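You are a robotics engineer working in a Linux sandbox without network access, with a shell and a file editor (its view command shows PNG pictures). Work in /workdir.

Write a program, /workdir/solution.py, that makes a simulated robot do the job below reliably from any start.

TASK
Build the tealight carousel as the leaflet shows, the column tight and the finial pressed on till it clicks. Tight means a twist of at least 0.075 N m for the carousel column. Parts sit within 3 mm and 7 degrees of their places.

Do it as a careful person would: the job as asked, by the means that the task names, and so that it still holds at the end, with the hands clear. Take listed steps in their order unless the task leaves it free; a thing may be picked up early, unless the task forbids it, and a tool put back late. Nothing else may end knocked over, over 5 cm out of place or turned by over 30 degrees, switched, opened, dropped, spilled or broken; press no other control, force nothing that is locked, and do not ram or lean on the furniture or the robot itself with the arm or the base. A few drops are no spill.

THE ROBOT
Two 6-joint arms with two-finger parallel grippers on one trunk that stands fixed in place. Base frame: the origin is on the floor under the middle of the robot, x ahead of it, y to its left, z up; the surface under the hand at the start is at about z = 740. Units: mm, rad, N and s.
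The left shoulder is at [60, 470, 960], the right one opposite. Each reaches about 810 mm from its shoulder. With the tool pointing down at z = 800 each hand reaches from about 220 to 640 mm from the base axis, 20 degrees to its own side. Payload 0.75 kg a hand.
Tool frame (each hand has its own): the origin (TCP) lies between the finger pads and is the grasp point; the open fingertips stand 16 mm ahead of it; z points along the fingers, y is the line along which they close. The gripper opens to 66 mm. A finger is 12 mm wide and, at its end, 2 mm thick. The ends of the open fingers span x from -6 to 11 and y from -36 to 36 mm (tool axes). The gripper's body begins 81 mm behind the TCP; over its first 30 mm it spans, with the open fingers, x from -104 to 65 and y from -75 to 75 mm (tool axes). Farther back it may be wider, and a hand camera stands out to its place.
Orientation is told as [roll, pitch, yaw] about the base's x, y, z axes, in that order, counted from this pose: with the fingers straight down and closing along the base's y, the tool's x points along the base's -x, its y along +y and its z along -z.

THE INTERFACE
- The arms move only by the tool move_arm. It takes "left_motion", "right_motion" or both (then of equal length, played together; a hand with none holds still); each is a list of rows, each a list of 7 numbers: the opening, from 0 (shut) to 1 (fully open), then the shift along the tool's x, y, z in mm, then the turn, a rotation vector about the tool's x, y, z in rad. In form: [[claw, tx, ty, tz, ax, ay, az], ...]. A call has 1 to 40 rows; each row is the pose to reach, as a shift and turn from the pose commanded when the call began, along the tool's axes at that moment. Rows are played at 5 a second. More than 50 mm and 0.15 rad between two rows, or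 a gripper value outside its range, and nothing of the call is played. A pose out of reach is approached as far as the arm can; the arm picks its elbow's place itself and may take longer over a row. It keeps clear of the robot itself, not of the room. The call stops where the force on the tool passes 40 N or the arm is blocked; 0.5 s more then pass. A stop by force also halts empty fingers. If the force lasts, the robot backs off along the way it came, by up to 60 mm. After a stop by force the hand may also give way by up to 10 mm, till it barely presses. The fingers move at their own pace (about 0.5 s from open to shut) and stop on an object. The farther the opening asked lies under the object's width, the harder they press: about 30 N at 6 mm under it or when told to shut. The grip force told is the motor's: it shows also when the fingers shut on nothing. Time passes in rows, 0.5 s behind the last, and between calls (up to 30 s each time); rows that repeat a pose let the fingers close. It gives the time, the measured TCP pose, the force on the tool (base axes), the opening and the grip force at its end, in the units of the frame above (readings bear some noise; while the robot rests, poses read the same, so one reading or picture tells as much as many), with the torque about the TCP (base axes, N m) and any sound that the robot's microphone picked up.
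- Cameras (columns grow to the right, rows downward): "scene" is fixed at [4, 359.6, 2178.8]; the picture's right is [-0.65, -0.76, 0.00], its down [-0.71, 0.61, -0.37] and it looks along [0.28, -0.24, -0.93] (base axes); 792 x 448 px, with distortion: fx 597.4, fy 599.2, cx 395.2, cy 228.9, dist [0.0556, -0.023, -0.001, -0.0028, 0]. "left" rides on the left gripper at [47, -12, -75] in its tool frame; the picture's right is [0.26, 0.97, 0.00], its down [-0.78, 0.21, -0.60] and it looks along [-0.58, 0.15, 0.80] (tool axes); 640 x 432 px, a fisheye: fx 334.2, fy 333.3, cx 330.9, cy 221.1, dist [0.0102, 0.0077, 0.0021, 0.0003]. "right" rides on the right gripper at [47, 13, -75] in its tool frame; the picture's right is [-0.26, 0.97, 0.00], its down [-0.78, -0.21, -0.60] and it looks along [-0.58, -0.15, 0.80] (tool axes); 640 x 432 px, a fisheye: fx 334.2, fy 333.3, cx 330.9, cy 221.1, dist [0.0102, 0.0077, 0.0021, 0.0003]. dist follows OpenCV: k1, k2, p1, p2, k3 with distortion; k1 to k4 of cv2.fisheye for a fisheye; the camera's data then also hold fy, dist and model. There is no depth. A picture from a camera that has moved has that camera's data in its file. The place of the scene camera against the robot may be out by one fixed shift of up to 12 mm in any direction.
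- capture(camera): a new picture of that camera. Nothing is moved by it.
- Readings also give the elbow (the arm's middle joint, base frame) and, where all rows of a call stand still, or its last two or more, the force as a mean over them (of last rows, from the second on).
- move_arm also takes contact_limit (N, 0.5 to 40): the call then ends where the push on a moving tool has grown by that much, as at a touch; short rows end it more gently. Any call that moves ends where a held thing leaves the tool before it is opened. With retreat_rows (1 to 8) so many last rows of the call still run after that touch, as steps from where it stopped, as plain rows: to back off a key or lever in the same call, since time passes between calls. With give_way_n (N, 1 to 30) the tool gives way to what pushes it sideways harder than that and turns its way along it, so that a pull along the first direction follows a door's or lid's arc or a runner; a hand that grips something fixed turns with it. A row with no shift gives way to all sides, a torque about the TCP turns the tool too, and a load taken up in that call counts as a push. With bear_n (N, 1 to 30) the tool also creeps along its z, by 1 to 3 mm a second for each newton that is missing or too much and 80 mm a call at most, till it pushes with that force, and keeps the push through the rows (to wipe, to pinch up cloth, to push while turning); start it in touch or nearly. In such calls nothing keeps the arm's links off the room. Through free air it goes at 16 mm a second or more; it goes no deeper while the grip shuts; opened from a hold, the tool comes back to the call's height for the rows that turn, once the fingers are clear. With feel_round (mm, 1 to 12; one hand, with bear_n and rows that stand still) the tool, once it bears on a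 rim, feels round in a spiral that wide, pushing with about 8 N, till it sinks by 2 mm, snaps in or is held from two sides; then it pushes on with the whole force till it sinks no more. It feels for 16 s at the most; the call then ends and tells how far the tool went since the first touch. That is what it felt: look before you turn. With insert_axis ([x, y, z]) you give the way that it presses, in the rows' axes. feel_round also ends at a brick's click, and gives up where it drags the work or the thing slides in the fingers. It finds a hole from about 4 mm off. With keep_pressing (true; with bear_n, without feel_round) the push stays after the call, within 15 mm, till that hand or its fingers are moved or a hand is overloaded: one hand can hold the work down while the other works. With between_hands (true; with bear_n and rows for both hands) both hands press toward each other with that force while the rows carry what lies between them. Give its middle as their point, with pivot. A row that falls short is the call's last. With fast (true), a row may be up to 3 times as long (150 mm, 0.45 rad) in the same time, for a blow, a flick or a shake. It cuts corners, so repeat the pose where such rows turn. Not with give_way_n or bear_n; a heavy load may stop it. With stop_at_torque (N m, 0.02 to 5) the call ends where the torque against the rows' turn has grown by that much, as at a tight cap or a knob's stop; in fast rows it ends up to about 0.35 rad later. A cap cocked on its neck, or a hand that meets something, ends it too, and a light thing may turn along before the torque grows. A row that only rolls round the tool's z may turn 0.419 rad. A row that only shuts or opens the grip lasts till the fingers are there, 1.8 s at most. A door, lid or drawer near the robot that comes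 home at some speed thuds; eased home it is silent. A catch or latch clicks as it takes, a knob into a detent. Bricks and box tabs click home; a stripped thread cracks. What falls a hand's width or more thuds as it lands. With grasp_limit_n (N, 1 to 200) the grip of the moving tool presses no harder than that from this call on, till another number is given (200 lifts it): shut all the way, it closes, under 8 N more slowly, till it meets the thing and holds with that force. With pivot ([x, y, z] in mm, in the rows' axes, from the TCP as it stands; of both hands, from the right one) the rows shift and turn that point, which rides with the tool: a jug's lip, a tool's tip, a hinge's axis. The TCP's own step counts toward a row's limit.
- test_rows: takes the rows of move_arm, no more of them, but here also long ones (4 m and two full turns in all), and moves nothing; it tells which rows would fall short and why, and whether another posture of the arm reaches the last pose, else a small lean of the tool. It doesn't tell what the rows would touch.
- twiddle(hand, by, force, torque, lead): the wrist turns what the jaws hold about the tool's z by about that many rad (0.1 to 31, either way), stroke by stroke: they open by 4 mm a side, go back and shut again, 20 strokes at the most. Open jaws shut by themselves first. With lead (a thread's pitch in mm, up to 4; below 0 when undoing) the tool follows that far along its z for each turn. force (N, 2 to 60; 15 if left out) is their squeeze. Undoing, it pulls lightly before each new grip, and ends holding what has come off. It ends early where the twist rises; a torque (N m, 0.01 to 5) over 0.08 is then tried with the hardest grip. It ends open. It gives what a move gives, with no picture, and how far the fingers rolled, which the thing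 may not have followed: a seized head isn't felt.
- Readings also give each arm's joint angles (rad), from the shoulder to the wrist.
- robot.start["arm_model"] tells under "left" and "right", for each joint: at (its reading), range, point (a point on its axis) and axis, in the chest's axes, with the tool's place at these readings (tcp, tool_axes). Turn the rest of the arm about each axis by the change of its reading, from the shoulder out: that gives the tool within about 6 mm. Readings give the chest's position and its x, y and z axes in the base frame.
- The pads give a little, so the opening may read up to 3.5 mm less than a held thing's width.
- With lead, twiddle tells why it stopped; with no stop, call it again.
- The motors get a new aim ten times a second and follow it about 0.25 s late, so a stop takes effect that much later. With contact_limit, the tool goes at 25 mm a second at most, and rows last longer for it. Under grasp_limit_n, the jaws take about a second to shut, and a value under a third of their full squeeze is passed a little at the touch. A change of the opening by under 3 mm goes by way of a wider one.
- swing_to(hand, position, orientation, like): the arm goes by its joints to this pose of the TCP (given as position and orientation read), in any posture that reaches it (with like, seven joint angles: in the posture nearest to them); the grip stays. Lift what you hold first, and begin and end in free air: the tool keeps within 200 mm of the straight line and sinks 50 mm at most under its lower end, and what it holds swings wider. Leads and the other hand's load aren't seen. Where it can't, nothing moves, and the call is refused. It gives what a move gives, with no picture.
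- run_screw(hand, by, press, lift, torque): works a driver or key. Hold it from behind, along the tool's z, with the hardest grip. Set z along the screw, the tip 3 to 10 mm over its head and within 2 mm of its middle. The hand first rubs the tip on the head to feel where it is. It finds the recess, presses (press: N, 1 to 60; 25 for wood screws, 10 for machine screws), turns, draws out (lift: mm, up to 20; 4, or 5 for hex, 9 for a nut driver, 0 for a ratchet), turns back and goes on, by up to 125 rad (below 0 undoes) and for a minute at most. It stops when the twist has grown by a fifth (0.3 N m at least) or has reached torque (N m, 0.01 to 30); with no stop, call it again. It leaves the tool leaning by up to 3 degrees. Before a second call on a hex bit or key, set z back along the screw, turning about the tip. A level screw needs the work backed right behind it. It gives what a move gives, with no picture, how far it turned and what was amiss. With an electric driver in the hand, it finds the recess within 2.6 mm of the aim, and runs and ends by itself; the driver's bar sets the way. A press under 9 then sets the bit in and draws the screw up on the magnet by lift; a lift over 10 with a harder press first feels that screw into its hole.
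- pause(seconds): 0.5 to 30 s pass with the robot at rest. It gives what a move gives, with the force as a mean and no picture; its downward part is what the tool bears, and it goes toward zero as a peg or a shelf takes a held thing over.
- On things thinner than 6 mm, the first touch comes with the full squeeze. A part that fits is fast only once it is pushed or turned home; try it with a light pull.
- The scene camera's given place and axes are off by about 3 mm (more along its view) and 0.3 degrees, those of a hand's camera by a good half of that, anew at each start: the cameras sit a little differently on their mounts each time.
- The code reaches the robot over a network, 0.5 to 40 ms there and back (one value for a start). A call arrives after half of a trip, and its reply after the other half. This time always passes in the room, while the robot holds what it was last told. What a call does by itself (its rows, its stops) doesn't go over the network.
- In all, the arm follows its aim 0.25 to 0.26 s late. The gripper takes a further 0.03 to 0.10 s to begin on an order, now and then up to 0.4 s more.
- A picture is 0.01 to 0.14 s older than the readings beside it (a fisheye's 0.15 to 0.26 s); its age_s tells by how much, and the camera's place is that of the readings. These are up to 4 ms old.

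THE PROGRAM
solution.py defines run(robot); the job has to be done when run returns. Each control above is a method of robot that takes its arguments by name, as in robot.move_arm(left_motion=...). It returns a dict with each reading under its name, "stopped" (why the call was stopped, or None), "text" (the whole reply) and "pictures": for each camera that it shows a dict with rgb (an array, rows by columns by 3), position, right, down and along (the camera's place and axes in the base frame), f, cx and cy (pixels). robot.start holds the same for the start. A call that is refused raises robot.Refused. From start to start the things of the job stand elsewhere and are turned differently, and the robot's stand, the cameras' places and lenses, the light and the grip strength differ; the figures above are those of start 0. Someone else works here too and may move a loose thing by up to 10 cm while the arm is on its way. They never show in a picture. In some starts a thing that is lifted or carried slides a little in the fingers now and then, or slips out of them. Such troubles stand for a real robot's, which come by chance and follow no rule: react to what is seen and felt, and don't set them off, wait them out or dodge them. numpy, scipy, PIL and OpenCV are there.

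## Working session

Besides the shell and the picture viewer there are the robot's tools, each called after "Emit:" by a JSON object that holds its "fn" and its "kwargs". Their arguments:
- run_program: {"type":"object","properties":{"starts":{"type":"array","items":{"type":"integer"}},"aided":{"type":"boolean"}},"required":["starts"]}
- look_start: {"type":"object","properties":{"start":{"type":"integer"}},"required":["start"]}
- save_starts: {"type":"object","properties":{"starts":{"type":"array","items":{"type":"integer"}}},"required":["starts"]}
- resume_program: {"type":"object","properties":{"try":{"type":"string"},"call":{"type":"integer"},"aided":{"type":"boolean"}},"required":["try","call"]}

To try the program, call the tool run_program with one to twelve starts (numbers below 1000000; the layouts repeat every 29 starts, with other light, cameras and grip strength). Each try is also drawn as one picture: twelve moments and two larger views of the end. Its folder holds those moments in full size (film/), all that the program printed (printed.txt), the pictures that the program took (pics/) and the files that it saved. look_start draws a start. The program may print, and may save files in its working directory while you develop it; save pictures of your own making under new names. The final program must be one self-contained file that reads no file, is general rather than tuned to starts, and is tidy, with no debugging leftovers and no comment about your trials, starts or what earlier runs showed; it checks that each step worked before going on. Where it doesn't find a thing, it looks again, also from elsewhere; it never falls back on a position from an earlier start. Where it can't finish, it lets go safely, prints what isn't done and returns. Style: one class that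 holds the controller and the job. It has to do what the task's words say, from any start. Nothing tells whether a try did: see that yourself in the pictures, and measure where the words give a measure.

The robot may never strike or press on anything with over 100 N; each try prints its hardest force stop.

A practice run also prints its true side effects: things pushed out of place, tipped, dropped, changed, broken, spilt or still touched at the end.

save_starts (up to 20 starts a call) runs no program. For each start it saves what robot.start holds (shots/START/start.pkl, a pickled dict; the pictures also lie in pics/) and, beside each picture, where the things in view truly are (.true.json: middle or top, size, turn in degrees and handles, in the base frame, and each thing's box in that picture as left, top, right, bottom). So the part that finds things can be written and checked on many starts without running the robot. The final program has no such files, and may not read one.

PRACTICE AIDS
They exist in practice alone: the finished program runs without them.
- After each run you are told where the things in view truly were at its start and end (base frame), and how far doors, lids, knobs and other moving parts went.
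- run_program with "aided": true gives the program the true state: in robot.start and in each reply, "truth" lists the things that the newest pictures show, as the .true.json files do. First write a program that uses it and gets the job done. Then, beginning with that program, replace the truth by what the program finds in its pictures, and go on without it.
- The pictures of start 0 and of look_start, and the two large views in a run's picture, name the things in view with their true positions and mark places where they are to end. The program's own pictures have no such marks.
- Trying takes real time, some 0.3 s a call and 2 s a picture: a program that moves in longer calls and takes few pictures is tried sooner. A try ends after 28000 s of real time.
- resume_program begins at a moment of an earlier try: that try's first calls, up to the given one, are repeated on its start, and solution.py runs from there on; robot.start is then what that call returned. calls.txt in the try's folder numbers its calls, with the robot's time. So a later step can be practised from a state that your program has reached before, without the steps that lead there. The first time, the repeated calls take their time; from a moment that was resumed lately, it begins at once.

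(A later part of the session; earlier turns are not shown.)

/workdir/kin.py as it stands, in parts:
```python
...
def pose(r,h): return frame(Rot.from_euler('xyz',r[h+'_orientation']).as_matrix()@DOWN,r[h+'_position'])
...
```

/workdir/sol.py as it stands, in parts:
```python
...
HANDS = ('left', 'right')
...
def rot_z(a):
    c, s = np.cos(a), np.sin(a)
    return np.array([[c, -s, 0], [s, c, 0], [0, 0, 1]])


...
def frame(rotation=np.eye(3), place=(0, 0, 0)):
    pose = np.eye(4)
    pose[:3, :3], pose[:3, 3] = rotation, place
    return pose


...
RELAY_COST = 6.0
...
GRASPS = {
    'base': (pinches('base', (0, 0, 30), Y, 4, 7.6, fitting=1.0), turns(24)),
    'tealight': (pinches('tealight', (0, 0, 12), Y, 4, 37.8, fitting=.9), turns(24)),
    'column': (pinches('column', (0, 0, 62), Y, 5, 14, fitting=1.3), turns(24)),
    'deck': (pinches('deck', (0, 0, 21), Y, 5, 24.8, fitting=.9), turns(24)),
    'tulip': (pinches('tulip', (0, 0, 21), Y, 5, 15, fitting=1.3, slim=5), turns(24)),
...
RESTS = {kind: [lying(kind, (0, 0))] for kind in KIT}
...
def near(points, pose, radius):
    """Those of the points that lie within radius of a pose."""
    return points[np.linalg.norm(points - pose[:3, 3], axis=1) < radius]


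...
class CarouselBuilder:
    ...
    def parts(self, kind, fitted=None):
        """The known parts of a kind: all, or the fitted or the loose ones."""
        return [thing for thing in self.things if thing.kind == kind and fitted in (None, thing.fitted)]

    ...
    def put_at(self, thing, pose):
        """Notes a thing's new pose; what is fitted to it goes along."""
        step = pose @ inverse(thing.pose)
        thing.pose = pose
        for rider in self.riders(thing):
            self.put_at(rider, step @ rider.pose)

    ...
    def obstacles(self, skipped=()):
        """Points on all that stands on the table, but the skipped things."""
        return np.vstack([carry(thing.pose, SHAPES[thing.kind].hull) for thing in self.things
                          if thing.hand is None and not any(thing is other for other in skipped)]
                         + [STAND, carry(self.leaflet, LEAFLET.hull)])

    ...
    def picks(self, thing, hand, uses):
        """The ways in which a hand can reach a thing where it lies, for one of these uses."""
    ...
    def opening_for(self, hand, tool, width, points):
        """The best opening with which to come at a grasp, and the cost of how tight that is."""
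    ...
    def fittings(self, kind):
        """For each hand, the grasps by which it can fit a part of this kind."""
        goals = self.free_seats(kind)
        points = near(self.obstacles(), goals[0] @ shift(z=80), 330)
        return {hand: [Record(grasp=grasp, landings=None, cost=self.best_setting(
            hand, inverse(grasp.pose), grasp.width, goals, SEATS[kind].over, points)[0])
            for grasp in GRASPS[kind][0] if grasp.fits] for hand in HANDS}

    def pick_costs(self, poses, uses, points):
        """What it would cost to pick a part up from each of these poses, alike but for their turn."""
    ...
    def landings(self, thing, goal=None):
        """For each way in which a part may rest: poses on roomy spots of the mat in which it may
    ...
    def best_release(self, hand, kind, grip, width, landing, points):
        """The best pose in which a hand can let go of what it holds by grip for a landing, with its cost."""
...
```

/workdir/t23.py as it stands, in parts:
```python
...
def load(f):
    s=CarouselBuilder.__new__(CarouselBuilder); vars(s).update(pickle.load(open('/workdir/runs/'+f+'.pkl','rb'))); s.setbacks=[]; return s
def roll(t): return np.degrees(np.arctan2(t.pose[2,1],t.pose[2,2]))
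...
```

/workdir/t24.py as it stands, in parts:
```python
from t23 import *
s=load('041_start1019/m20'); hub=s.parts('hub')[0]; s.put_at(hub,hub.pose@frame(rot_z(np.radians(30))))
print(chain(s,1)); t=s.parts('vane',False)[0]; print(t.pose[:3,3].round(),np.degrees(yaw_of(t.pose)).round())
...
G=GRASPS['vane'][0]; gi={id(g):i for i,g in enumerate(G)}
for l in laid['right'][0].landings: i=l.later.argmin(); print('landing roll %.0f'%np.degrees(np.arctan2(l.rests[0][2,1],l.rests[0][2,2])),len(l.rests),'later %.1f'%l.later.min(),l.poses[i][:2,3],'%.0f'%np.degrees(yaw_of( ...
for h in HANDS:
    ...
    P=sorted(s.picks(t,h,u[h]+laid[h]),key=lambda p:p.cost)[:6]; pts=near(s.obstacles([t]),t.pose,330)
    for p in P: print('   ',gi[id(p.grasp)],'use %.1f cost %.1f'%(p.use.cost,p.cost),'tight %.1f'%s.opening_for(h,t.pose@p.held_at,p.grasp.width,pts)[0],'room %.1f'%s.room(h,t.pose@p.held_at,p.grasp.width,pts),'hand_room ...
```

```bash
cd /workdir && cat > t25.py <<'E'
from t23 import *
s=load('041_start1019/m20'); hub=s.parts('hub')[0]; s.put_at(hub,hub.pose@frame(rot_z(np.radians(30))))
G=GRASPS['vane'][0]; gi={id(g):i for i,g in enumerate(G)}
t=s.parts('vane',False)[0]; print('vane',t.pose[:3,3].round(),roll(t).round(), 'base',s.parts('base')[0].pose[:3,3].round(), 'mat',s.mat)
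u=s.fittings('vane')
for h in HANDS: print(h,'fit',sorted((round(x.cost),gi[id(x.grasp)]) for x in u[h] if x.cost<np.inf))
pts=s.obstacles([t]); L=s.landings(t)
print([ (round(np.degrees(np.arctan2(r[0][2,1],r[0][2,2]))),len(r)) for r in RESTS['vane']])
laid={h:[] for h in HANDS}
for landing in L:
    for h in HANDS:
        uu={k:(u[k]+laid[k] if k==h else []) for k in HANDS}
        later=s.pick_costs(landing.poses@landing.rests[0],uu,pts); i=later.argmin()
        print(' landing roll %.0f'%np.degrees(np.arctan2(landing.rests[0][2,1],landing.rests[0][2,2])),h,'later min %.1f'%later.min(),landing.poses[i][:2,3].round(),(later<np.inf).sum(),len(later))
    later=s.pick_costs(landing.poses@landing.rests[0],{h:u[h]+laid[h] for h in HANDS},pts)
    landing.later=later+landing.later-landing.later.min()
    for hand,grasp in product(HANDS,G) if landing.later.min()<np.inf else ():
        cost,goal=s.best_release(hand,'vane',inverse(grasp.held),grasp.width,landing,pts)
        laid[hand].append(Record(grasp=grasp,landings=L,cost=RELAY_COST+cost,goal=goal,landing=landing))
    for h in HANDS: print('   laid',h,[(round(x.cost),gi[id(x.grasp)],tuple(x.goal[:2,3].round().astype(int).tolist())) for x in sorted([x for x in laid[h] if x.landing is landing],key=lambda x:x.cost)[:6] if x.cost<np.inf])
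for h in HANDS:
    P=sorted(s.picks(t,h,u[h]+laid[h]),key=lambda p:p.cost)[:8]; p2=near(s.obstacles([t]),t.pose,330)
    for p in P: print(h,gi[id(p.grasp)],'use %.1f cost %.1f'%(p.use.cost,p.cost),'rank',[l is getattr(p.use,'landing',None) for l in L],'tight %.1f'%s.opening_for(h,t.pose@p.held_at,p.grasp.width,p2)[0])
E
time python3 t25.py; grep -n "def tightness" -A6 src/*.py; grep -n "RELAY_COST\|^RESTS\|^GRASPS\|^FALLS\|^KEEP_OFF\|^CROWDED\|^YAWS\|MOST_" src/*.py | head -30
```

```text
vane [543. 426. 752.] 139.0 base [412. -13. 748.] mat [509.41   5.35]
left fit []
right fit [(6, 13), (6, 14), (7, 28), (28, 29), (30, 12), (120, 30)]
[(-32, 8), (-87, 3), (165, 2), (138, 1), (93, 1)]
 landing roll -32 left later min inf [ 389. -325.] 0 1128
 landing roll -32 right later min 6.5 [ 374. -310.] 327 1128
   laid left [(1314, 74, (566, 0)), (1314, 244, (566, 0)), (1314, 15, (566, 0)), (1314, 16, (566, 0)), (1314, 75, (566, 0)), (1314, 245, (566, 0))]
   laid right [(15, 14, (505, -331)), (15, 107, (499, -326)), (16, 106, (505, -331)), (16, 85, (505, -331)), (16, 255, (505, -331)), (16, 13, (499, -326))]
 landing roll -87 left later min inf [ 359. -325.] 0 1272
 landing roll -87 right later min 19.0 [ 539. -325.] 607 1272
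   laid left [(45, 136, (350, 153)), (45, 118, (350, 153)), (45, 129, (350, 153)), (45, 180, (350, 153)), (46, 100, (350, 153)), (46, 99, (350, 153))]
   laid right [(27, 119, (522, -345)), (28, 118, (522, -345)), (28, 135, (542, -349)), (28, 143, (522, -345)), (28, 120, (522, -345)), (28, 142, (522, -345))]
 landing roll 165 left later min inf [ 389. -325.] 0 1128
 landing roll 165 right later min 30.9 [ 494. -310.] 449 1128
   laid left [(54, 53, (409, 150)), (54, 52, (409, 150)), (54, 247, (620, 15)), (54, 77, (620, 15)), (54, 54, (409, 150)), (55, 63, (409, 150))]
   laid right [(39, 51, (574, -346)), (39, 50, (574, -346)), (40, 66, (574, -346)), (40, 65, (574, -346)), (40, 52, (474, -359)), (40, 49, (574, -346))]
left 53 use 53.7 cost 53.9 rank [False, False, True] tight 0.4
left 52 use 54.3 cost 54.6 rank [False, False, True] tight 0.5
left 54 use 54.4 cost 54.8 rank [False, False, True] tight 0.4
left 67 use 53.8 cost 55.1 rank [False, True, False] tight inf
left 63 use 55.1 cost 55.5 rank [False, False, True] tight 0.4
left 62 use 55.3 cost 55.8 rank [False, False, True] tight 0.4
left 55 use 56.4 cost 57.0 rank [False, False, True] tight 0.5
left 61 use 56.2 cost 57.2 rank [False, False, True] tight 0.5
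src/b4_reach.py:164:def tightness(room):
src/b4_reach.py-165-    """The cost of passing something with only that much room."""
src/b4_reach.py-166-    return 10 * np.exp(-max(room, -10) / 2.2) + np.exp(-room / 8) + 20 * max(.5 - room, 0)
src/b4_reach.py-167-
src/b4_reach.py-168-
src/b4_reach.py-169-def postures(hand, poses, zeros):
src/b4_reach.py-170-    """Joint readings for many tool poses at once, given the errors of the joints' zeros, and
src/b4_reach.py:22:RELAY_COST = 6.0
src/b4_reach.py:86:GRASPS = {
src/b4_reach.py:129:MOST_TILT = .115
src/b4_reach.py:130:MOST_ATTEMPTS, MOST_STEPS = 10, 90
src/b4_reach.py:132:KEEP_OFF = {'vane': 115, 'finial': 170}
src/b4_reach.py:133:CROWDED = {**{kind: 90 for kind in KIT}, 'vane': 190}
src/b4_reach.py:149:RESTS = {kind: [lying(kind, (0, 0))] for kind in KIT}
src/b4_reach.py:150:RESTS.update({kind: [lying(kind, (0, 0)), lying(kind, (0, pitch))]
src/b4_reach.py:152:RESTS['vane'] = [lying('vane', (-32, 11.3), (-43, 4), (-15, 3), (0, 3), (12, 8), (-36, 36), (-36, 48), (-36, 60)),
src/b4_reach.py:155:YAWS, FALLS = turns(12), (0, 7, 14, 21, 28)
src/d_plan.py:278:                laid[hand].append(Record(grasp=grasp, landings=landings, cost=RELAY_COST + cost))
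src/f_job.py:34:        for _ in range(MOST_STEPS):
src/f_job.py:43:            if attempt == MOST_ATTEMPTS:
src/f_job.py:140:        self.check_seat(thing, [view], MOST_TILT + .02 * attempt)
src/f_job.py:150:    def check_seat(self, thing, views, tilt=2 * MOST_TILT):
real	0m14.167s
user	0m14.189s
sys	0m0.140s
```

```bash
cd /workdir && cat src/b4_reach.py
```

```text
# ------------------------------------------------------------- grasps and room
TIP = np.array([3.9, 0.0, 16.0])
HAND_BODY = {h: make_shape([
    (box((-32, 20), (-79, 79), (-102, -71)), ANY),
    (np.vstack([box((34, 67), (-12.5 * s - 16, -12.5 * s + 16), (-98, -64)),
                box((15,), (-10, 10), (-125, -105))]), ANY),
    (np.vstack([box((-104, -60), (-33, 33), (-83,)), box((-128, -40), (-33, 33), (-110, -147))]), ANY),
    (box((-48, 26), (-40, 40), (-235, -100)), ANY)], spacing=8) for h, s in SIDE.items()}
ARM_RADIUS = 45.0
APPROACH = 45.0
PARKED = {h: frame(DOWN, [290, 450 * s, 1000]) for h, s in SIDE.items()}
SHOULDER_STEP = np.eye(6)[1]
SIDE_STEPS = np.array([[.07, -.02, 0, 0, 0, 0], [-.07, -.02, 0, 0, 0, 0],
                       [0, 0, -.15, 0, 0, 0], [0, -.12, .15, 0, 0, 0]])
# The joint angles within which the arms work well.
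EASY_LOW = np.array([-1.9, -1.4, .5, -2.4, .22, -2.8])
EASY_HIGH = np.array([1.9, 1.17, 2.8, 2.4, 2.1, 2.8])
# Points on the front of the robot's own stand.
STAND = np.array([(x, y, 848) for x in range(108, 190, 20) for y in range(-560, 561, 14)])
RELAY_COST = 6.0
CAMERA_LEAN = .44


def turns(count):
    """So many poses, evenly turned about z."""
    return np.array([frame(rot_z(2 * np.pi * k / count)) for k in range(count)])


def hand_parts(hand, tool, width):
    """The shapes of a hand, each with its pose."""
    return ([(FINGERS[side], tool @ shift(y=side * width / 2)) for side in (1, -1)]
            + [(HAND_BODY[hand], tool)])


def finger_room(points, width):
    """How far points, in the tool's frame, keep from the fingers at this opening."""
    folded = np.array([points[:, 0], np.abs(points[:, 1]) - width / 2, points[:, 2]]).T
    return -depth_inside(FINGERS[1], folded).max(initial=-99)


def hand_room(hand, tool, width, points):
    """How far the hand keeps from points of the room; its body has to keep 5 mm more."""
    x, y, z = local = tool[:3, :3].T @ points.T - (tool[:3, 3] @ tool[:3, :3])[:, None]
    by_fingers = (np.abs(x) < 60) & (np.abs(y) < width / 2 + 60) & (np.abs(z + 15) < 65)
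    by_body = (np.abs(x + 30) < 130) & (np.abs(y) < 110) & (np.abs(z + 150) < 120)
    return min(finger_room(local[:, by_fingers].T, width),
               -depth_inside(HAND_BODY[hand], local[:, by_body].T).max(initial=-99) - 5)


def pinches(kind, centre, closing, depth, width, downward=(0, 0, -1), fitting=0.0, cost=0.0, slim=0.0):
    """The grasps that close along one axis of a part, from all round that axis, with the
    fingertips reaching depth past centre. Those within the angle fitting of downward can
    put the part in its place. slim is the cost of seeing it end-on, which hides how far it slides."""
    shape, found = SHAPES[kind], []
    for lean in np.radians(np.arange(-180, 180, 12)):
        y = unit(closing)
        z = turn_by(y * lean) @ unit(downward)
        rotation = np.c_[np.cross(y, z), y, z]
        pose = frame(rotation, centre + z * depth - rotation @ TIP)
        local = carry(inverse(pose), shape.skin)
        if finger_room(local, width) > -.6 and depth_inside(HAND_BODY['left'], local).max() < -8:
            between = local[(np.abs(local[:, 0]) < 20) & (np.abs(local[:, 1]) < width / 2 + 8), 2]
            end_on = np.exp(-((lean - CAMERA_LEAN) / .35) ** 2)
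            found.append(Record(pose=pose, held=pose, width=width, least=width - 4, fits=abs(lean) < fitting,
                                cost=cost + slim * end_on, approach=max(APPROACH, TIP[2] + 14 - between.min())))
    return found


def bar_pinches(x, roll):
    """The grasps across a vane's bar at x that close at the angle roll to its narrow way. A
    slight roll does not last: the vane turns in the fingers till they hold its flats."""
    closing = rot_x(roll) @ Y
    found = pinches('vane', (x, 0, 6.4), closing, 2.5, np.abs(closing) @ [0, 6.7, 12.8], rot_x(roll) @ UP,
                    cost=3 * abs(np.sin(2 * roll)))
    for grasp in found:
        grasp.least = 3.0
        if abs(closing[1]) > .6:
            grasp.held = shift(z=6.4) @ frame(rot_x(-wrap(roll, np.pi))) @ shift(z=-6.4) @ grasp.pose
    return found


X, Y = np.eye(3)[:2]
# For each kind: its grasps, and the turns about its axis that give further ones.
GRASPS = {
    'base': (pinches('base', (0, 0, 30), Y, 4, 7.6, fitting=1.0), turns(24)),
    'tealight': (pinches('tealight', (0, 0, 12), Y, 4, 37.8, fitting=.9), turns(24)),
    'column': (pinches('column', (0, 0, 62), Y, 5, 14, fitting=1.3), turns(24)),
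    'deck': (pinches('deck', (0, 0, 21), Y, 5, 24.8, fitting=.9), turns(24)),
    'tulip': (pinches('tulip', (0, 0, 21), Y, 5, 15, fitting=1.3, slim=5), turns(24)),
    'hub': (pinches('hub', (0, 0, 13), X, 6, 53.9, fitting=.9)
            + pinches('hub', (0, 0, 7), X, -10, 53.9, fitting=.9, cost=6), turns(6)),
    'finial': (pinches('finial', (0, 0, 19), Y, 3, 16.8, fitting=1.3, slim=3), turns(24)),
    'vane': (pinches('vane', (10, 0, 8), Y, 4.5, 6.7, fitting=.7)
             + pinches('vane', (10, 0, 8), -Y, 4.5, 6.7, fitting=.7, slim=2)
             + pinches('vane', (0, 0, -8), X, 3.5, 6.8, UP) + pinches('vane', (0, 0, -8), -X, 3.5, 6.8, UP)
             + [grasp for x, roll in ((18, 30), (18, 60), (18, 90), (25, 110), (25, 120), (18, 150))
                for side in (0, 180) for grasp in bar_pinches(x, np.radians(roll + side))], turns(1)),
}


# The grasp from straight above on two flats of the column's foot, to screw it on.
SPANNER = Record(pose=frame(DOWN, [0, 0, 48]), width=25.0, least=21.0, approach=APPROACH)
# The turn of one stroke, and the twist to reach in N m: twice what is asked, as it is read roughly.
STROKE, TWIST = 1.5 * np.pi, .15
# Where a part that has come down on the rim of its opening is tried next.
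SPIRAL = np.vstack([np.zeros(3), ring(1, 0, 3), ring(1.7, 0, 3, np.pi)])


def seats(host, places, entry, point=0, slack=2.3, force=4, spins=24, over=0, clicks=False):
    """A kind's places on its host. The part comes from over mm above its place, and its point
    meets the host entry mm above it. It is pressed with force, and is in when it lacks slack
    at most, or when it clicks."""
    return Record(host=host, places=np.array(places), spins=turns(spins), entry=entry, over=max(over, entry),
                  point=(0, 0, point), slack=slack, force=force, clicks=clicks)


SEATS = {
    'tealight': seats('base', [shift(*centre) for centre in RINGS], 5, slack=2.9),
    'column': seats('base', [shift(z=BASE_TOP)], 11, slack=8),
    'deck': seats('column', [shift(z=DECK_SEAT)], SHAFT_TOP - DECK_SEAT, over=PIN_TOP - DECK_SEAT),
    'tulip': seats('deck', [shift(*(centre - 9 * UP)) for centre in DECK_HOLES], 9),
    'hub': seats('column', [shift(z=SHAFT_TOP)], PIN_TOP - SHAFT_TOP),
    'vane': seats('hub', turns(6) @ shift(*HUB_HOLES[0]), 14, point=-14, spins=1),
    'finial': seats('column', [shift(z=SHAFT_TOP + 20)], 10, force=20, clicks=True),
}
ROTORS = ('deck', 'hub')
MOST_TILT = .115
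MOST_ATTEMPTS, MOST_STEPS = 10, 90
# How near to the carousel's axis a loose part must not lie, and how near it is hard to get at later.
KEEP_OFF = {'vane': 115, 'finial': 170}
CROWDED = {**{kind: 90 for kind in KIT}, 'vane': 190}


def resting(kind, rotation):
    """The pose in which a part, so turned, touches the level z = 0 with its middle over the origin."""
    pose = about(SHAPES[kind].middle, rotation[None], np.zeros(3))[0]
    return shift(z=-carry(pose, SHAPES[kind].corners)[:, 2].min()) @ pose


def lying(kind, *angles):
    """The resting poses of a part for pairs of roll and pitch, in degrees."""
    return [resting(kind, orientations([roll], [pitch], [0])[0]) for roll, pitch in angles]


# The poses in which a part may come to rest, the most useful first, each with those from which it
# tips into that pose. A vane lies on its blade, on a side or on its back.
RESTS = {kind: [lying(kind, (0, 0))] for kind in KIT}
RESTS.update({kind: [lying(kind, (0, 0)), lying(kind, (0, pitch))]
              for kind, pitch in (('tulip', 88), ('finial', 90), ('column', 90))})
RESTS['vane'] = [lying('vane', (-32, 11.3), (-43, 4), (-15, 3), (0, 3), (12, 8), (-36, 36), (-36, 48), (-36, 60)),
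                 lying('vane', (-87, -13), (-103, -13), (-117, -13)), lying('vane', (165, 0), (180, 0)),
                 lying('vane', (138, 0)), lying('vane', (93, -13))]
YAWS, FALLS = turns(12), (0, 7, 14, 21, 28)
NOTHING = np.zeros((0, 3))


def near(points, pose, radius):
    """Those of the points that lie within radius of a pose."""
    return points[np.linalg.norm(points - pose[:3, 3], axis=1) < radius]


def tightness(room):
    """The cost of passing something with only that much room."""
    return 10 * np.exp(-max(room, -10) / 2.2) + np.exp(-room / 8) + 20 * max(.5 - room, 0)


def postures(hand, poses, zeros):
    """Joint readings for many tool poses at once, given the errors of the joints' zeros, and
    how awkward each posture is; inf out of reach."""
    wrist = poses[:, :3, 3] - poses[:, :3, 2] * HAND_LENGTH - SHOULDER[hand]
    upper, crank = np.linalg.norm(UPPER_ARM), np.arctan2(UPPER_ARM[0], UPPER_ARM[2])
    cosine = ((wrist * wrist).sum(1) - upper ** 2 - FOREARM ** 2) / (2 * upper * FOREARM)
    bend = np.arccos(np.clip(cosine, -1, 1))
    waist = np.arctan2(wrist[:, 1], wrist[:, 0])
    lift = (np.arctan2(np.hypot(wrist[:, 0], wrist[:, 1]), wrist[:, 2]) - crank
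            - np.arctan2(FOREARM * np.sin(bend), upper + FOREARM * np.cos(bend)))
    m = Rotation.from_euler('ZY', np.c_[waist, lift + bend + crank]).inv().as_matrix() @ poses[:, :3, :3]
    q = np.c_[waist, lift, bend + crank, np.arctan2(m[:, 1, 2], m[:, 0, 2]),
              np.arccos(np.clip(m[:, 2, 2], -1, 1)), np.arctan2(m[:, 2, 1], -m[:, 2, 0])] - zeros
    slack = np.minimum(q - EASY_LOW, EASY_HIGH - q)
    awkward = 3 * np.exp(-np.maximum(slack, 0) / .15).sum(1) + .05 * q[:, 5] ** 2 + .15 * q[:, 3] ** 2
    awkward += 4 * np.exp(-np.maximum(slack[:, 2], 0) / .25) * (q[:, 2] < 1.6)
    return q, np.where(slack.min(1) > 0, awkward, np.inf)
```

```bash
cd /workdir && cat src/cf_find.py
```

```text
    # ------------------------------------------------------------------ finding
    def screens(self, *skipped):
        """The shapes and poses of all known things but the skipped ones."""
        return [(SHAPES[thing.kind], self.pose_of(thing)) for thing in self.things
                if not any(thing is other for other in skipped)]

    def find_leaflet(self, views):
        """Finds the leaflet behind the mat by its drawings."""
        poses = np.array([frame(rot_z(yaw), [*(self.mat + [x, y]), TABLE_Z]) for x in range(196, 270, 9)
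                          for y in range(-120, 121, 10) for yaw in np.linspace(-.2, .2, 9)])
        pose = poses[colour_scores(views, FIGURES, poses, 50)[0].argmax()]
        self.leaflet = climb(colour_merit(views, FIGURES), FIGURES, pose, [5, 5, 0, 0, 0, .03])[0]

    def candidates(self, kind, views, centre=None, radius=None):
        """Places at which the views show the colour of a kind, the likeliest first."""
        colour, _, heights, breadth, _ = MARKS[kind]
        low, high = self.mat - [210, 560], self.mat + [380, 560]
        if centre is not None:
            low = np.maximum(low, centre[:2] - radius - breadth)
            high = np.minimum(high, centre[:2] + radius + breadth)
        flat = np.moveaxis(np.mgrid[low[0]:high[0]:4, low[1]:high[1]:4], 0, -1)
        by_leaflet = (flat - self.leaflet[:2, 3]) @ self.leaflet[:2, :2]
        on_leaflet = (by_leaflet[..., 0] > -12) & (np.abs(by_leaflet[..., 1]) < 215)
        layers, maps = [], []
        for height in heights:
            layers.append(np.dstack([flat, self.ground(flat) + height]))
            labels = np.array([labels_at(view, carry(inverse(view.pose), layers[-1]).astype(np.float32))
                               for view in views])
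            share = (labels == colour).sum(0) / ((labels > 0).sum(0) + .5) * ~on_leaflet
            maps.append(cv2.GaussianBlur(share, (0, 0), breadth / 4))
        best, level = np.max(maps, 0) * np.where(self.ground(flat) > TABLE_Z, 1, .6), np.argmax(maps, 0)
        peaks = np.argwhere((best >= cv2.dilate(best, np.ones((9, 9)))) & (best > .05))
        return [layers[level[i, j]][i, j] for i, j in peaks[np.argsort(-best[tuple(peaks.T)])]]

    @staticmethod
    def views_of(views, place, count=4):
        """The views that show most around a place, the nearest first."""
        around = place + np.vstack([ring(12, 0, 4), ring(45, 0, 8)])
        shown = [np.mean((labels_at(view, carry(inverse(view.pose), around)) > 0) * np.repeat([2, .5], [4, 8]))
                 / np.linalg.norm(view.pose[:3, 3] - place) for view in views]
        return [views[i] for i in np.argsort(shown)[::-1][:count] if shown[i] > 0]

    def lying_merit(self, views, shape, count=160):
        """A measure of poses: how well their colours fit and how well they rest on the ground."""
        corners = shape.corners[::len(shape.corners) // 40 + 1]

        def merit(poses):
            points = corners @ poses[:, :3, :3].transpose(0, 2, 1) + poses[:, None, :3, 3]
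            gap = (points[..., 2] - self.ground(points, -2)).min(1)
            unrest = np.maximum(-gap - 1, 0) + np.clip(gap - 2, 0, 10) / 4
            return colour_scores(views, shape, poses, count)[0] / len(views) - unrest * shape.radius * .6
        return merit

    def rough_poses(self, kind, place, views, level):
        """The poses near a place in which the colours of a part fit the views best."""
        shape, (_, pivot, heights, breadth, rotations) = SHAPES[kind], MARKS[kind]
        reach, pivot = max(breadth / 3, 3), np.array(pivot, float)
        if level:
            tilt = .15 if np.ptp(self.ground(place + ring(shape.radius, 0, 12))) and kind != 'base' else .01
            poses = about(pivot, rotations, np.r_[place[:2], self.ground(place) + heights[0]])
            spread = [reach, reach, 1.5, tilt, tilt, .1]
        else:
            poses = about(pivot, rotations if kind == 'vane' else np.vstack([rotations, FALLEN]), place)
            laid = np.vstack([turns(36) @ shift(*-carry(rests[0], pivot)[:2]) @ rests[0] for rests in RESTS[kind]])
            poses = np.vstack([poses] + [shift(*spot[:2], self.ground(place)) @ laid
                                         for spot in place + np.vstack([np.zeros(3), ring(10, 0, 6)])])
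            spread = [reach, reach, 3, .12, .12, .12]
        merits, merit, found = self.lying_merit(views[:3], shape, 70)(poses), self.lying_merit(views, shape), []
        for _ in range(1 if level else 8):
            pose = poses[merits.argmax()]
            merits[np.einsum('nij,ij->n', poses[:, :3, :3], pose[:3, :3]) > 2.7] = -np.inf
            found.append(climb(merit, shape, pose, spread))
        return [pose for pose, _ in sorted(found, key=lambda option: -option[1])[:5]]

    def identify(self, kind, place, views, screens, fallen):
        """The part of this kind that best explains the views near a place."""
        shape, views = SHAPES[kind], self.views_of(views, place)
        if not views:
            return None
        merit = self.lying_merit(views, shape)

        def fitted(pose, spread=FREE):
            part = judge(kind, pose, views, screens, spread)
            corners = carry(part.pose, shape.corners)
            part.trust *= np.clip(2 + (corners[:, 2] - self.ground(corners, -4)).min() / 4, 0, 1)
            part.worth = part.trust * part.agreement * max(merit(part.pose[None])[0], 0)
            return part

        best = max((fitted(self.spun(kind, pose, views, screens)) for pose in self.rough_poses(
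            kind, place, views, kind == 'base' or kind != 'vane' and not fallen)), key=lambda part: part.worth)
        for _ in range(4 if kind == 'vane' and best.trust > .2 else 0):
            rivals = [fitted(best.pose @ change) for change in MISTAKES]
            if max(rival.worth for rival in rivals) < 1.02 * best.worth:
                if rivals[0].trust > best.trust - .03:
                    best.trust = min(best.trust, SURE)
                break
            best = max(rivals, key=lambda part: part.worth)
        if kind != 'vane' and best.pose[2, 2] > .85:
            middle = carry(best.pose, shape.middle)
            ground = self.ground(middle + ring(12 if shape.radius > 25 else 2, 0, 8)).max()
            level = frame(rot_z(yaw_of(best.pose)), [*middle[:2], ground])
            best = max(best, fitted(level, LEVEL), key=lambda part: part.trust + .06 * is_level(part.pose))
        return best

    @staticmethod
    def spun(kind, pose, views, screens):
        """The pose turned about its axis so that rings, holes and flats lie as in the views."""
        period, count = SYMMETRY.get(kind, (0, 0))
        if not count:
            return pose
        shape, spread = SHAPES[kind], LEVEL if kind == 'base' else FREE
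        pose = fit_edges(views, shape, pose, LEVEL, (8, 5, 3), screens)[0]
        options = [fit_edges(views[:2], shape, pose @ frame(rot_z(period * k / count)), spread, (6, 3, 2), screens)
                   for k in range(count)]
        return max(options, key=lambda option: option[1])[0]

    def find(self, kind, views, centre=None, radius=None, fallen=False):
        """A part of this kind that the views show and that is not known yet, or None."""
        screens, best = self.screens(), None
        views = without(views, [(SHAPES[thing.kind], self.pose_of(thing)) for thing in self.things
                                if not (fallen and thing.fitted) or MARKS[thing.kind][0] == MARKS[kind][0]])
        for place in self.candidates(kind, views, centre, radius)[:8]:
            found = self.identify(kind, place, views, screens, fallen)
            if found and found.agreement > .4 and (best is None or found.trust > best.trust):
                best = found
            if best and best.trust > .68:
                break
        return best if best and best.trust > TRUST else None

    def parts(self, kind, fitted=None):
        """The known parts of a kind: all, or the fitted or the loose ones."""
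        return [thing for thing in self.things if thing.kind == kind and fitted in (None, thing.fitted)]

    def missing(self):
        """The kinds of which not all parts are known."""
        return [kind for kind in MARKS if len(self.parts(kind)) < KIT[kind]]

    def take_stock(self, views, centre=None, radius=None, fallen=False):
        """Looks in the views for the parts that are not known."""
        for kind in self.missing():
            while kind in self.missing():
                found = self.find(kind, views, centre, radius, fallen)
                if not found:
                    break
                self.things.append(found)

    def view_of(self, place, distance, taken=(), hands=HANDS):
        """A picture of a place from that far, from another side than the views taken."""
        options, points = [], self.obstacles()
        for hand in hands:
            arm, eye = self.arms[hand], MOUNT[hand][:3, 3]
            tools = about(eye + distance * unit(SIGHT - eye), VIEWING, place)
            q, costs = self.reach_costs(hand, tools, [])
            rays = VIEWING @ unit(SIGHT - eye)
            costs += 5 * (1 + rays[:, 2]) + .3 * np.abs(q - arm.q).max(1) + 10 * bool(arm.load)
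            for view in taken:
                costs += 3 * np.exp(-np.square(rays - unit(place - view.pose[:3, 3])).sum(1) / .2)
            options += [(cost, hand, tool) for cost, tool in zip(costs, tools) if cost < np.inf]
        for _, hand, tool in sorted(options, key=lambda option: option[0]):
            if self.room(hand, tool, FULL_OPENING, points) > 25:
                if not self.arms[hand].load:
                    self.arms[hand].claw = 1.0
                self.travel(hand, tool)
                return [self.look(hand)]
        return []

    def survey(self, earlier=()):
        """Pictures of the whole workplace, from other sides than the earlier ones."""
        views = {}
        for hand in (hand for hand in HANDS + HANDS if hand not in views):
            own = []
            for x, y in SURVEY:
                place = np.r_[self.mat + [x, y * SIDE[hand]], MAT_Z]
                own += self.view_of(place, 310, self.views_of(earlier, place, 2) + own[-1:], [hand])
            cells = cell_from_outline([view for view in own if view.on_grid], self.mat)
            self.arms[hand].errors[16:18] += cells
            if not cells.any():
                views[hand] = own
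                for view in own:
                    if not view.on_grid:
                        self.locate(view)
        return sum(views.values(), [])

    def search_near(self, place):
        """Looks round a place, from up to four sides, for the parts that are not known."""
        views, known = [], len(self.things)
        for count in range(4):
            views += self.view_of(place, 270, views)
            if count and views:
                self.take_stock(views, place, 150, count > 1)
            if len(self.things) > known:
                if count == 3 or min(thing.trust for thing in self.things[known:]) > SURE:
                    return
                del self.things[known:]

    def search(self, place=None):
        """Finds the parts that are not known: around a place first, then everywhere."""
        views = []
        if place is not None:
            self.search_near(place)
        for again in (False, True):
            if self.missing():
                known = len(self.things)
                views += self.survey(views)
                self.find_leaflet(views)
                self.take_stock(views)
                if again or place is not None:
                    self.take_stock(views, fallen=True)
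                for thing in self.things[known:]:
                    if thing.trust <= SURE:
                        self.search_near(self.forget(thing))

    def forget(self, thing):
        """Drops a thing and what rides on it from the known ones. Gives the place under where it was."""
        for rider in self.riders(thing):
            self.forget(rider)
        place = carry(self.pose_of(thing), SHAPES[thing.kind].middle)
        self.things = [other for other in self.things if other is not thing]
        if thing.hand:
            self.arms[thing.hand].load = None
        return np.r_[place[:2], self.ground(place)]

    def confirm(self, thing, view, spread=None, reaches=(9, 6, 4, 3, 2, 2)):
        """Corrects the pose of a thing that lies by a close view. Tells whether it is there."""
        spread = (LEVEL if is_level(thing.pose) else FREE / 2) if spread is None else spread
        seen = judge(thing.kind, thing.pose, [view], self.screens(thing), spread, reaches)
        if seen.trust > TRUST:
            self.put_at(thing, seen.pose)
        return seen.trust > TRUST

    def see_rotor(self, rotor, view):
        """Corrects how far the deck or the hub, which spin freely on the column, has turned with
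        what rides on it, if the view shows it."""
        shape, riders = SHAPES[rotor.kind], self.riders(rotor)
        screens = self.screens(rotor, *riders)
        centred = shift(*(self.parts('column')[0].pose - rotor.pose)[:2, 3]) @ rotor.pose
        turn = max((fit_edges([view], shape, pose @ frame(rot_z(turn)), ON_AXIS, reaches, screens)
                    for pose, reaches in ((centred, (8, 5, 3, 2)), (rotor.pose, (5, 3, 2)))
                    for turn in np.radians([0, -10, 10, -20, 20, 30])),
                   key=lambda option: option[1] - .1 * abs(difference(option[0], rotor.pose)[5]))[0]
        steps = turn @ turns(6) @ inverse(rotor.pose)
        merits = np.array([fit_edges([view], shape, step @ rotor.pose, ON_AXIS, (2,), screens)[1]
                           + .3 * step[0, 0] for step in steps])
        for hole in carry(rotor.pose, HOLES[rotor.kind]):
            filled = any(np.linalg.norm((rider.pose[:3, 3] - hole)[:2]) < 9 for rider in riders)
            merits += [(-.5 if filled else .5) * shows_hole(view, carry(step, hole), screens) for step in steps]
        bare = without([view], [(SHAPES[thing.kind], self.pose_of(thing)) for thing in self.things if thing.hand])
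        for rider in riders:
            kind = SHAPES[rider.kind]
            merits += colour_scores(bare, kind, steps @ rider.pose)[0] / (2 * kind.radius ** 2)
        self.put_at(rotor, steps[merits.argmax()] @ rotor.pose)
        if self.confirm(rotor, view, ON_AXIS, (3, 2)):
            self.nudged_rotors.discard(rotor.kind)
        else:
            self.put_at(rotor, centred)

    def riders(self, host):
        """The parts that are fitted to a part."""
        return [thing for thing in self.things
                if thing.fitted and thing.kind in SEATS and SEATS[thing.kind].host == host.kind]

    def put_at(self, thing, pose):
        """Notes a thing's new pose; what is fitted to it goes along."""
        step = pose @ inverse(thing.pose)
        thing.pose = pose
        for rider in self.riders(thing):
            self.put_at(rider, step @ rider.pose)

    def confirm_load(self, hand, view):
        """Corrects how a hand holds its load by a view. Tells whether the load shows, or is hidden."""
        arm = self.arms[hand]
        kind, pose, hinge = arm.load.kind, view.tool @ arm.grip, view.tool @ shift(*TIP) @ shift(z=-4)
        screens = self.screens(arm.load)
        seen = judge(kind, pose, [view], screens, HELD, hinge=hinge)
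        if seen.count < 15:
            return True
        unchanged = (abs(arm.width - arm.seen_at) < .4 and seen.agreement > .35
                     and np.linalg.norm(difference(seen.pose, pose)[:3]) < 1.5)

        def better(spread, axes, fit_spread):
            """The fit so far, or a better one that is found by the colours around it."""
            rough = climb(colour_merit([view], SHAPES[kind]), SHAPES[kind], pose, spread, axes=axes)[0]
            return max(seen, judge(kind, rough, [view], screens, fit_spread, hinge=hinge), key=lambda option: (
                option.trust - .015 * np.linalg.norm(difference(option.pose, pose)[:3]) + .03 * (option is seen)))

        slid = [shift(z=-slide) @ pose for slide in SLIDES if seen.agreement < .8]
        slid = [judge(kind, lower, [view], screens, HELD, (4, 3, 2, 2), hinge) for lower in slid
                if depth_inside(SHAPES[kind], carry(inverse(lower) @ view.tool, [TIP]))[0] > -1]
        for lower in sorted(slid, key=lambda option: option.trust)[-1:]:
            if lower.trust > seen.trust + .08 and lower.agreement > seen.agreement + .12:
                seen, pose = lower, lower.pose
        for reach in (1, 2.5) if seen.trust < .65 else ():
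            seen = better(reach * np.array([3, 0, 3, 0, .12, 0]), view.tool[:3, :3], HELD * 2)
        if seen.trust < .6 and kind == 'vane':
            seen = better([3, 3, 3, .3, .08, .08], pose[:3, :3], FREE)
        if seen.trust > TRUST:
            arm.grip, arm.seen_at = inverse(view.tool) @ seen.pose, arm.width
        return seen.trust > TRUST or unchanged
```

```bash
cd /workdir && cat src/c_ctrl.py; cat runs/044_start2005/printed.txt | head -30
```

```text
class CarouselBuilder:
    """The controller of the two arms, and the job."""

    def __init__(self, robot):
        self.robot, self.mat, self.leaflet = robot, None, None
        self.things, self.setbacks, self.nudged_rotors = [], [], set()
        self.tight = self.clicked = False
        self.arms = {h: Record(errors=np.zeros(len(ARM_SPREAD)), covariance=np.diag(ARM_SPREAD ** 2), sightings=0,
                               mount=MOUNT[h], gain=np.ones(3, np.float32), q=None, claw=1.0, trim=np.zeros(6),
                               load=None, grasp=None, grip=None, seen_at=np.inf) for h in HANDS}
        self.take(robot.start)
        for hand, arm in self.arms.items():
            view = make_view(robot.start['pictures'][hand])
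            view.width = arm.width
            arm.mount = mount_from_fingers([view], hand)
            arm.errors[21:24] = (arm.mount - MOUNT[hand])[:3, 3]
            self.guess_aim(hand)

    # ------------------------------------------------------- readings and poses
    def take(self, reply):
        """Notes the readings of a reply."""
        self.reply = reply
        self.clicked = self.clicked or 'snap' in str(reply.get('heard'))
        for hand, arm in self.arms.items():
            pose = frame(Rotation.from_euler('xyz', reply[hand + '_orientation']).as_matrix() @ DOWN,
                         reply[hand + '_position'])
            told = np.delete(reply[hand + '_joint angles'], 2) * np.where([1, 0, 0, 1, 0, 1], -SIDE[hand], 1)
            q = arm_joints(hand, pose, told)
            q = told if q is None else q
            if arm.q is not None:
                kept = np.ones(len(ARM_SPREAD))
                kept[PLAY] = np.exp(-np.abs(q - arm.q) / .1)
                arm.errors = arm.errors * kept
                arm.covariance = arm.covariance * np.outer(kept, kept) + np.diag((1 - kept ** 2) * ARM_SPREAD ** 2)
            arm.q, arm.width = q, reply[hand + '_gripper_width']
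            arm.force = np.array(reply[hand + '_contact_force'])
        return reply

    def tool(self, hand, q=None):
        """The tool's true pose, now or at the joint readings q."""
        arm = self.arms[hand]
        return camera_pose(hand, arm.q if q is None else q, arm.errors) @ inverse(arm.mount)

    def joints_for(self, hand, pose, near=None):
        """The joint readings at which the tool truly has this pose, None out of reach."""
        q = arm_joints(hand, pose, near)
        if q is None:
            q = arm_joints(hand, nudged(pose, np.r_[20 * unit(SHOULDER[hand] - pose[:3, 3]), 0, 0, 0]), near)
        for _ in range(3):
            if q is None:
                break
            q = arm_joints(hand, nudged(arm_pose(hand, q), difference(pose, self.tool(hand, q))), q)
        return q

    def find_mat(self):
        """Finds the middle of the mat with the scene camera, and so the racks and, roughly, the leaflet."""
        for _ in range(3):
            scene = make_view(self.robot.capture(camera='scene')['pictures']['scene'])
            mask = cv2.morphologyEx(mat_pixels(scene.rgb).astype(np.uint8), cv2.MORPH_OPEN, np.ones((5, 5)))
            if mask.sum() > 2000:
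                break
        else:
            raise Trouble('the mat is not found')
        points = on_level(scene, np.argwhere(mask)[:, ::-1], MAT_Z)[:, :2]
        points = points[(np.abs(points - np.median(points, 0)) < 2 * MAT_HALF).all(1)]
        self.mat = np.percentile(points, [.3, 99.7], axis=0).mean(0)
        self.leaflet = shift(*(self.mat + [220, 0]), TABLE_Z)
        self.things = [Record(kind=kind, pose=shift(*(self.mat + [x, y]), MAT_Z), hand=None, fitted=False)
                       for kind, x, y in RACKS]

    def look(self, hand):
        """A picture with its true pose."""
        arm, other = self.arms[hand], OTHER[hand]
        time.sleep(PICTURE_AGE)
        view = make_view(self.robot.capture(camera=hand)['pictures'][hand])
        view.hand, view.width, view.q = hand, arm.width, arm.q
        view.screens = hand_parts(other, self.tool(other), self.arms[other].width)
        self.locate(view)
        return view

    def locate(self, view):
        """Works out where a picture was taken. What the mat's grid shows also corrects the arm's model."""
        hand, arm = view.hand, self.arms[view.hand]
        view.pose = expected = camera_pose(hand, view.q, arm.errors)
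        found = pose_from_grid(view, self.mat, arm.sightings < 4) or pose_from_grid(view, self.mat, True)
        view.on_grid = False
        if found:
            view.pose, covariance = found
            if not arm.sightings:
                view.pose[:2, 3] += cell_from_outline([view], self.mat)
            slopes = np.array([difference(camera_pose(hand, view.q, arm.errors + step), expected)
                               for step in np.diag(ARM_SPREAD / 10)]).T / (ARM_SPREAD / 10)
            miss = difference(view.pose, expected)
            spread = slopes @ arm.covariance @ slopes.T + covariance + np.diag([.15] * 3 + [.0007] * 3) ** 2
            if miss @ np.linalg.solve(spread, miss) < 400:
                gain = arm.covariance @ slopes.T @ inverse(spread)
                arm.errors = arm.errors + gain @ miss
                arm.covariance = arm.covariance - gain @ spread @ gain.T
                arm.sightings += 1
                view.on_grid = True
        if not view.on_grid or np.trace(covariance[:3, :3]) > .3:
            view.pose = camera_pose(hand, view.q, arm.errors)
        view.tool = view.pose @ inverse(arm.mount)
        view.screens = hand_parts(hand, view.tool, view.width)[:2] + view.screens[-3:]
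        arm.gain = label_colours(view, self.mat, arm.gain)

    # ------------------------------------------------------------------ moving
    @staticmethod
    def friction(hand, q):
        """How far each joint's aim has to lead for the joint to slide."""
        return STICTION[0] + STICTION[1] * np.abs(weight_torques(hand, q))

    def resting_aim(self, hand, q, push=0.0):
        """The joint aims that hold the arm at q; push, -1 to 1, takes up each joint's friction."""
        return q + SAG[0] + SAG[1] * weight_torques(hand, q) + push * self.friction(hand, q)

    def guess_aim(self, hand):
        """Stands in for the arm's aim after a call that has changed it by itself."""
        arm = self.arms[hand]
        arm.aim, arm.push, arm.aim_known = self.resting_aim(hand, arm.q), np.zeros(6), False

    def play(self, hand, aims):
        """Sends the arm through joint aims, a row each. Tells whether all were played."""
        arm = self.arms[hand]
        corners, aims = [arm.aim] + list(aims), []
        for a, b in zip(corners, corners[1:]):
            step = difference(arm_pose(hand, b), arm_pose(hand, a))
            angle = max(np.linalg.norm(step[3:]), np.abs(b - a).max())
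            count = int(max(np.linalg.norm(step[:3]) / 47, angle / .14)) + 1
            aims += list(np.linspace(a, b, count + 1)[1:])
        while aims:
            rows, back = [], inverse(arm_pose(hand, arm.aim))
            for aim in aims[:40]:
                step = back @ arm_pose(hand, aim)
                turn = turn_of(step[:3, :3])
                if np.linalg.norm(turn) > 2 and rows:
                    break
                rows.append([float(v) for v in (arm.claw, *step[:3, 3], *turn)])
            reply = self.take(self.robot.move_arm(**{hand + '_motion': rows}))
            arm.aim, aims = aims[len(rows) - 1], aims[len(rows):]
            if reply['stopped'] or np.linalg.norm(arm_pose(hand, arm.aim)[:3, 3] - reply[hand + '_position']) > 55:
                self.guess_aim(hand)
                return False
        return True

    def swing(self, hand, q):
        """Goes through free air to the joint readings q, after which the arm's aim is known."""
        arm = self.arms[hand]
        aim = self.resting_aim(hand, q)
        pose = arm_pose(hand, aim)
        like = np.insert(q * np.where([1, 0, 0, 1, 0, 1], -SIDE[hand], 1), 2, 0)
        self.take(self.robot.swing_to(
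            hand=hand, position=pose[:3, 3].tolist(), like=like.tolist(),
            orientation=Rotation.from_matrix(pose[:3, :3] @ DOWN).as_euler('xyz').tolist()))
        arm.aim, arm.push, arm.aim_known = aim, np.zeros(6), True

    def follow(self, hand, path, pace=35.0):
        """Follows a list of joint readings at pace mm a row, making up for sag and friction."""
        arm = self.arms[hand]
        corners, rows = [arm.q] + list(path), []
        for a, b in zip(corners, corners[1:]):
            poses = [arm_pose(hand, a + (b - a) * t) for t in np.linspace(0, 1, 5)]
            steps = np.array([difference(p, o) for o, p in zip(poses, poses[1:])])
            rows.append(4 * max(np.linalg.norm(steps[:, :3], axis=1).max() / pace, 1e-6,
                                np.linalg.norm(steps[:, 3:], axis=1).max() / min(.105, pace / 200)))
        times = np.r_[0, np.cumsum(rows)]
        samples = np.linspace(0, times[-1], int(np.ceil(times[-1])) + 1)
        track = np.array([np.interp(samples, times, joint) for joint in np.array(corners).T]).T
        pushes = np.clip(np.diff(track, axis=0) * min(len(track) - 1, 4) / .002, -1, 1)
        aims = [self.resting_aim(hand, q, push) for q, push in zip(track[1:], pushes)]
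        arm.push, arm.trim = np.zeros(6), arm.trim * np.exp(-np.abs(track[-1] - arm.q).max())
        return self.play(hand, aims + [aims[-1], self.resting_aim(hand, track[-1])])

    def line(self, hand, pose, start=None):
        """Joint readings along the straight way to a true pose, None where it is out of reach."""
        q = self.arms[hand].q if start is None else start
        origin = self.tool(hand, q)
        step = difference(pose, origin)
        count = int(max(np.linalg.norm(step[:3]) / 15, np.linalg.norm(step[3:]) / .15)) + 1
        path = []
        for i in range(count):
            q = self.joints_for(hand, nudged(origin, step * (i + 1) / count), q)
            if q is None or np.any(q < JOINT_LOW + .03) or np.any(q > JOINT_HIGH - .03):
                return None
            path.append(q)
        return path

    def move(self, hand, pose, pace=20.0):
        """Goes straight to a true pose."""
        path = self.line(hand, pose)
        if path is None:
            raise Trouble('a place is out of reach')
        return self.follow(hand, path, pace)

    def rise(self, hand, height, pace=10.0):
        """Lifts a hand straight up, or by its shoulder alone where that is out of reach."""
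        by_shoulder = self.arms[hand].q - height / self.lever(hand) * SHOULDER_STEP
        self.follow(hand, self.line(hand, shift(z=height) @ self.tool(hand)) or [by_shoulder], pace)

    def lever(self, hand):
        """How far the tool is out from its shoulder."""
        return np.linalg.norm((self.tool(hand)[:3, 3] - SHOULDER[hand])[:2])

    def calm(self, hand):
        """The joint readings without the wrist's tremor, which scatters it about its aim."""
        arm = self.arms[hand]
        return np.r_[arm.q[:3], (arm.q + arm.aim - self.resting_aim(hand, arm.q) - arm.trim)[3:]]

    def miss(self, hand, pose, point, axis, q=None):
        """What the tool's point lacks to be as in pose: along axis, and sideways."""
        lack = carry(pose, point) - carry(self.tool(hand, q), point)
        return lack @ axis, lack - axis * (lack @ axis)

    def creep(self, hand, pose, point, axis, ahead, free=True):
        """A small step: ahead mm along axis, and sideways to where the tool's point is in pose.
        Waist and elbow stick most, so they rest unless the step needs them."""
        arm, q = self.arms[hand], self.calm(hand)
        _, joints, axes = arm_chain(hand, q)
        moves = np.c_[np.cross(axes, carry(arm_pose(hand, q), point) - joints), axes].T
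        task, step = np.vstack([moves[:3], 200 * axis @ moves[3:]]), np.zeros(6)
        step[NIMBLE] = np.linalg.solve(task[:, NIMBLE], np.r_[ahead * axis, 0])
        if np.linalg.norm(moves[3:] @ step) > .0025 * abs(ahead):
            step = np.linalg.solve(moves, np.r_[ahead * axis, 0, 0, 0])
        task[:3] -= np.outer(axis, axis @ task[:3])
        wanted = np.r_[self.miss(hand, pose, point, axis, q)[1],
                       200 * difference(pose, self.tool(hand, q))[3:] @ axis]
        step[3:] += np.linalg.lstsq(task[:, 3:], wanted, rcond=None)[0]
        push = np.sign(step) * (np.abs(step) > .0005) * [1, 1, 1, 0, 0, 0]
        push[1] = push[1] or arm.push[1]
        start = np.where((push == arm.push) & ((push != 0) | (not free)), arm.aim,
                         self.resting_aim(hand, q, .8 * push) + arm.trim)
        rows = int(abs(ahead) / 4) + 1
        arm.push = push
        # The arm ignores turns under 10 mrad; a small roll there and back makes it heed them.
        aims = [start + step * (i + 1) / rows + .025 * ROLL for i in range(rows)]
        played = self.play(hand, aims + [start + step])
        if free and played:
            arm.trim[3:5] += .2 * (self.calm(hand) - arm.q)[3:5]
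        return played

    def settle(self, hand, pose, point, axis, tries=4):
        """Comes along axis till the tool's point is as in pose, or till something is in the way."""
        for count in range(tries):
            ahead, sideways = self.miss(hand, pose, point, axis)
            centred = np.linalg.norm(self.miss(hand, pose, point, axis, self.calm(hand))[1]) < .5
            if count and ahead > 3.5 and self.leaning(hand) > BLOCKED:
                return
            if np.linalg.norm(sideways) > 4 or np.linalg.norm(difference(pose, self.tool(hand))[3:]) > .04:
                self.move(hand, nudged(pose, np.r_[-axis * np.clip(ahead, 0, 4), 0, 0, 0]), 8)
            elif count and centred and -2.5 < ahead < 1.2:
                return
            else:
                step = 0 if -2.5 < ahead < .8 else ahead - .4 - .2 * max(ahead - 3, 0)
                self.creep(hand, pose, point, axis, step)

    def relax(self, hand):
        """Lets the arm rest where it is."""
        arm = self.arms[hand]
        arm.push = np.zeros(6)
        self.play(hand, [self.resting_aim(hand, arm.q)])

    def leaning(self, hand):
        """By how many mm the shoulder's aim lies deeper than is needed to go down in free air."""
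        arm = self.arms[hand]
        return (arm.aim - self.resting_aim(hand, arm.q, 1.0))[1] * self.lever(hand)

    def set_claw(self, hand, width):
        """Opens or shuts the fingers to a width in mm."""
        arm = self.arms[hand]
        arm.claw = float(np.clip(width / FULL_OPENING, 0, 1))
        self.take(self.robot.move_arm(**{hand + '_motion': [[arm.claw, 0, 0, 0, 0, 0, 0]] * 2}))
Trying again: no vane can be grasped.
Trying again: no vane can be grasped.
Trying again: no vane can be grasped.
Trying again: no vane can be grasped.
The carousel is built.
```

```bash
cd /workdir && cat full.py | head -120; ls runs/043_start1040 | head -60; nproc
```

```text
import sys; sys.path.insert(0,'/workdir')
from exp import *
def run(robot):
    s=Exp(robot); s.guard(s.work)
__pycache__
calls.txt
film
film.png
log.txt
m0.pkl
m1.pkl
m10.pkl
m11.pkl
m12.pkl
m13.pkl
m14.pkl
m15.pkl
m16.pkl
m17.pkl
m18.pkl
m19.pkl
m2.pkl
m20.pkl
m21.pkl
m22.pkl
m23.pkl
m24.pkl
m3.pkl
m4.pkl
m5.pkl
m6.pkl
m7.pkl
m8.pkl
m9.pkl
o000.jpg
o001.jpg
o002.jpg
o003.jpg
o004.jpg
o005.jpg
o006.jpg
o007.jpg
o008.jpg
o009.jpg
o010.jpg
o011.jpg
o012.jpg
o013.jpg
o014.jpg
o015.jpg
o016.jpg
o017.jpg
o018.jpg
o019.jpg
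o020.jpg
o021.jpg
o022.jpg
o023.jpg
o024.jpg
o025.jpg
o026.jpg
o027.jpg
o028.jpg
o029.jpg
2
```

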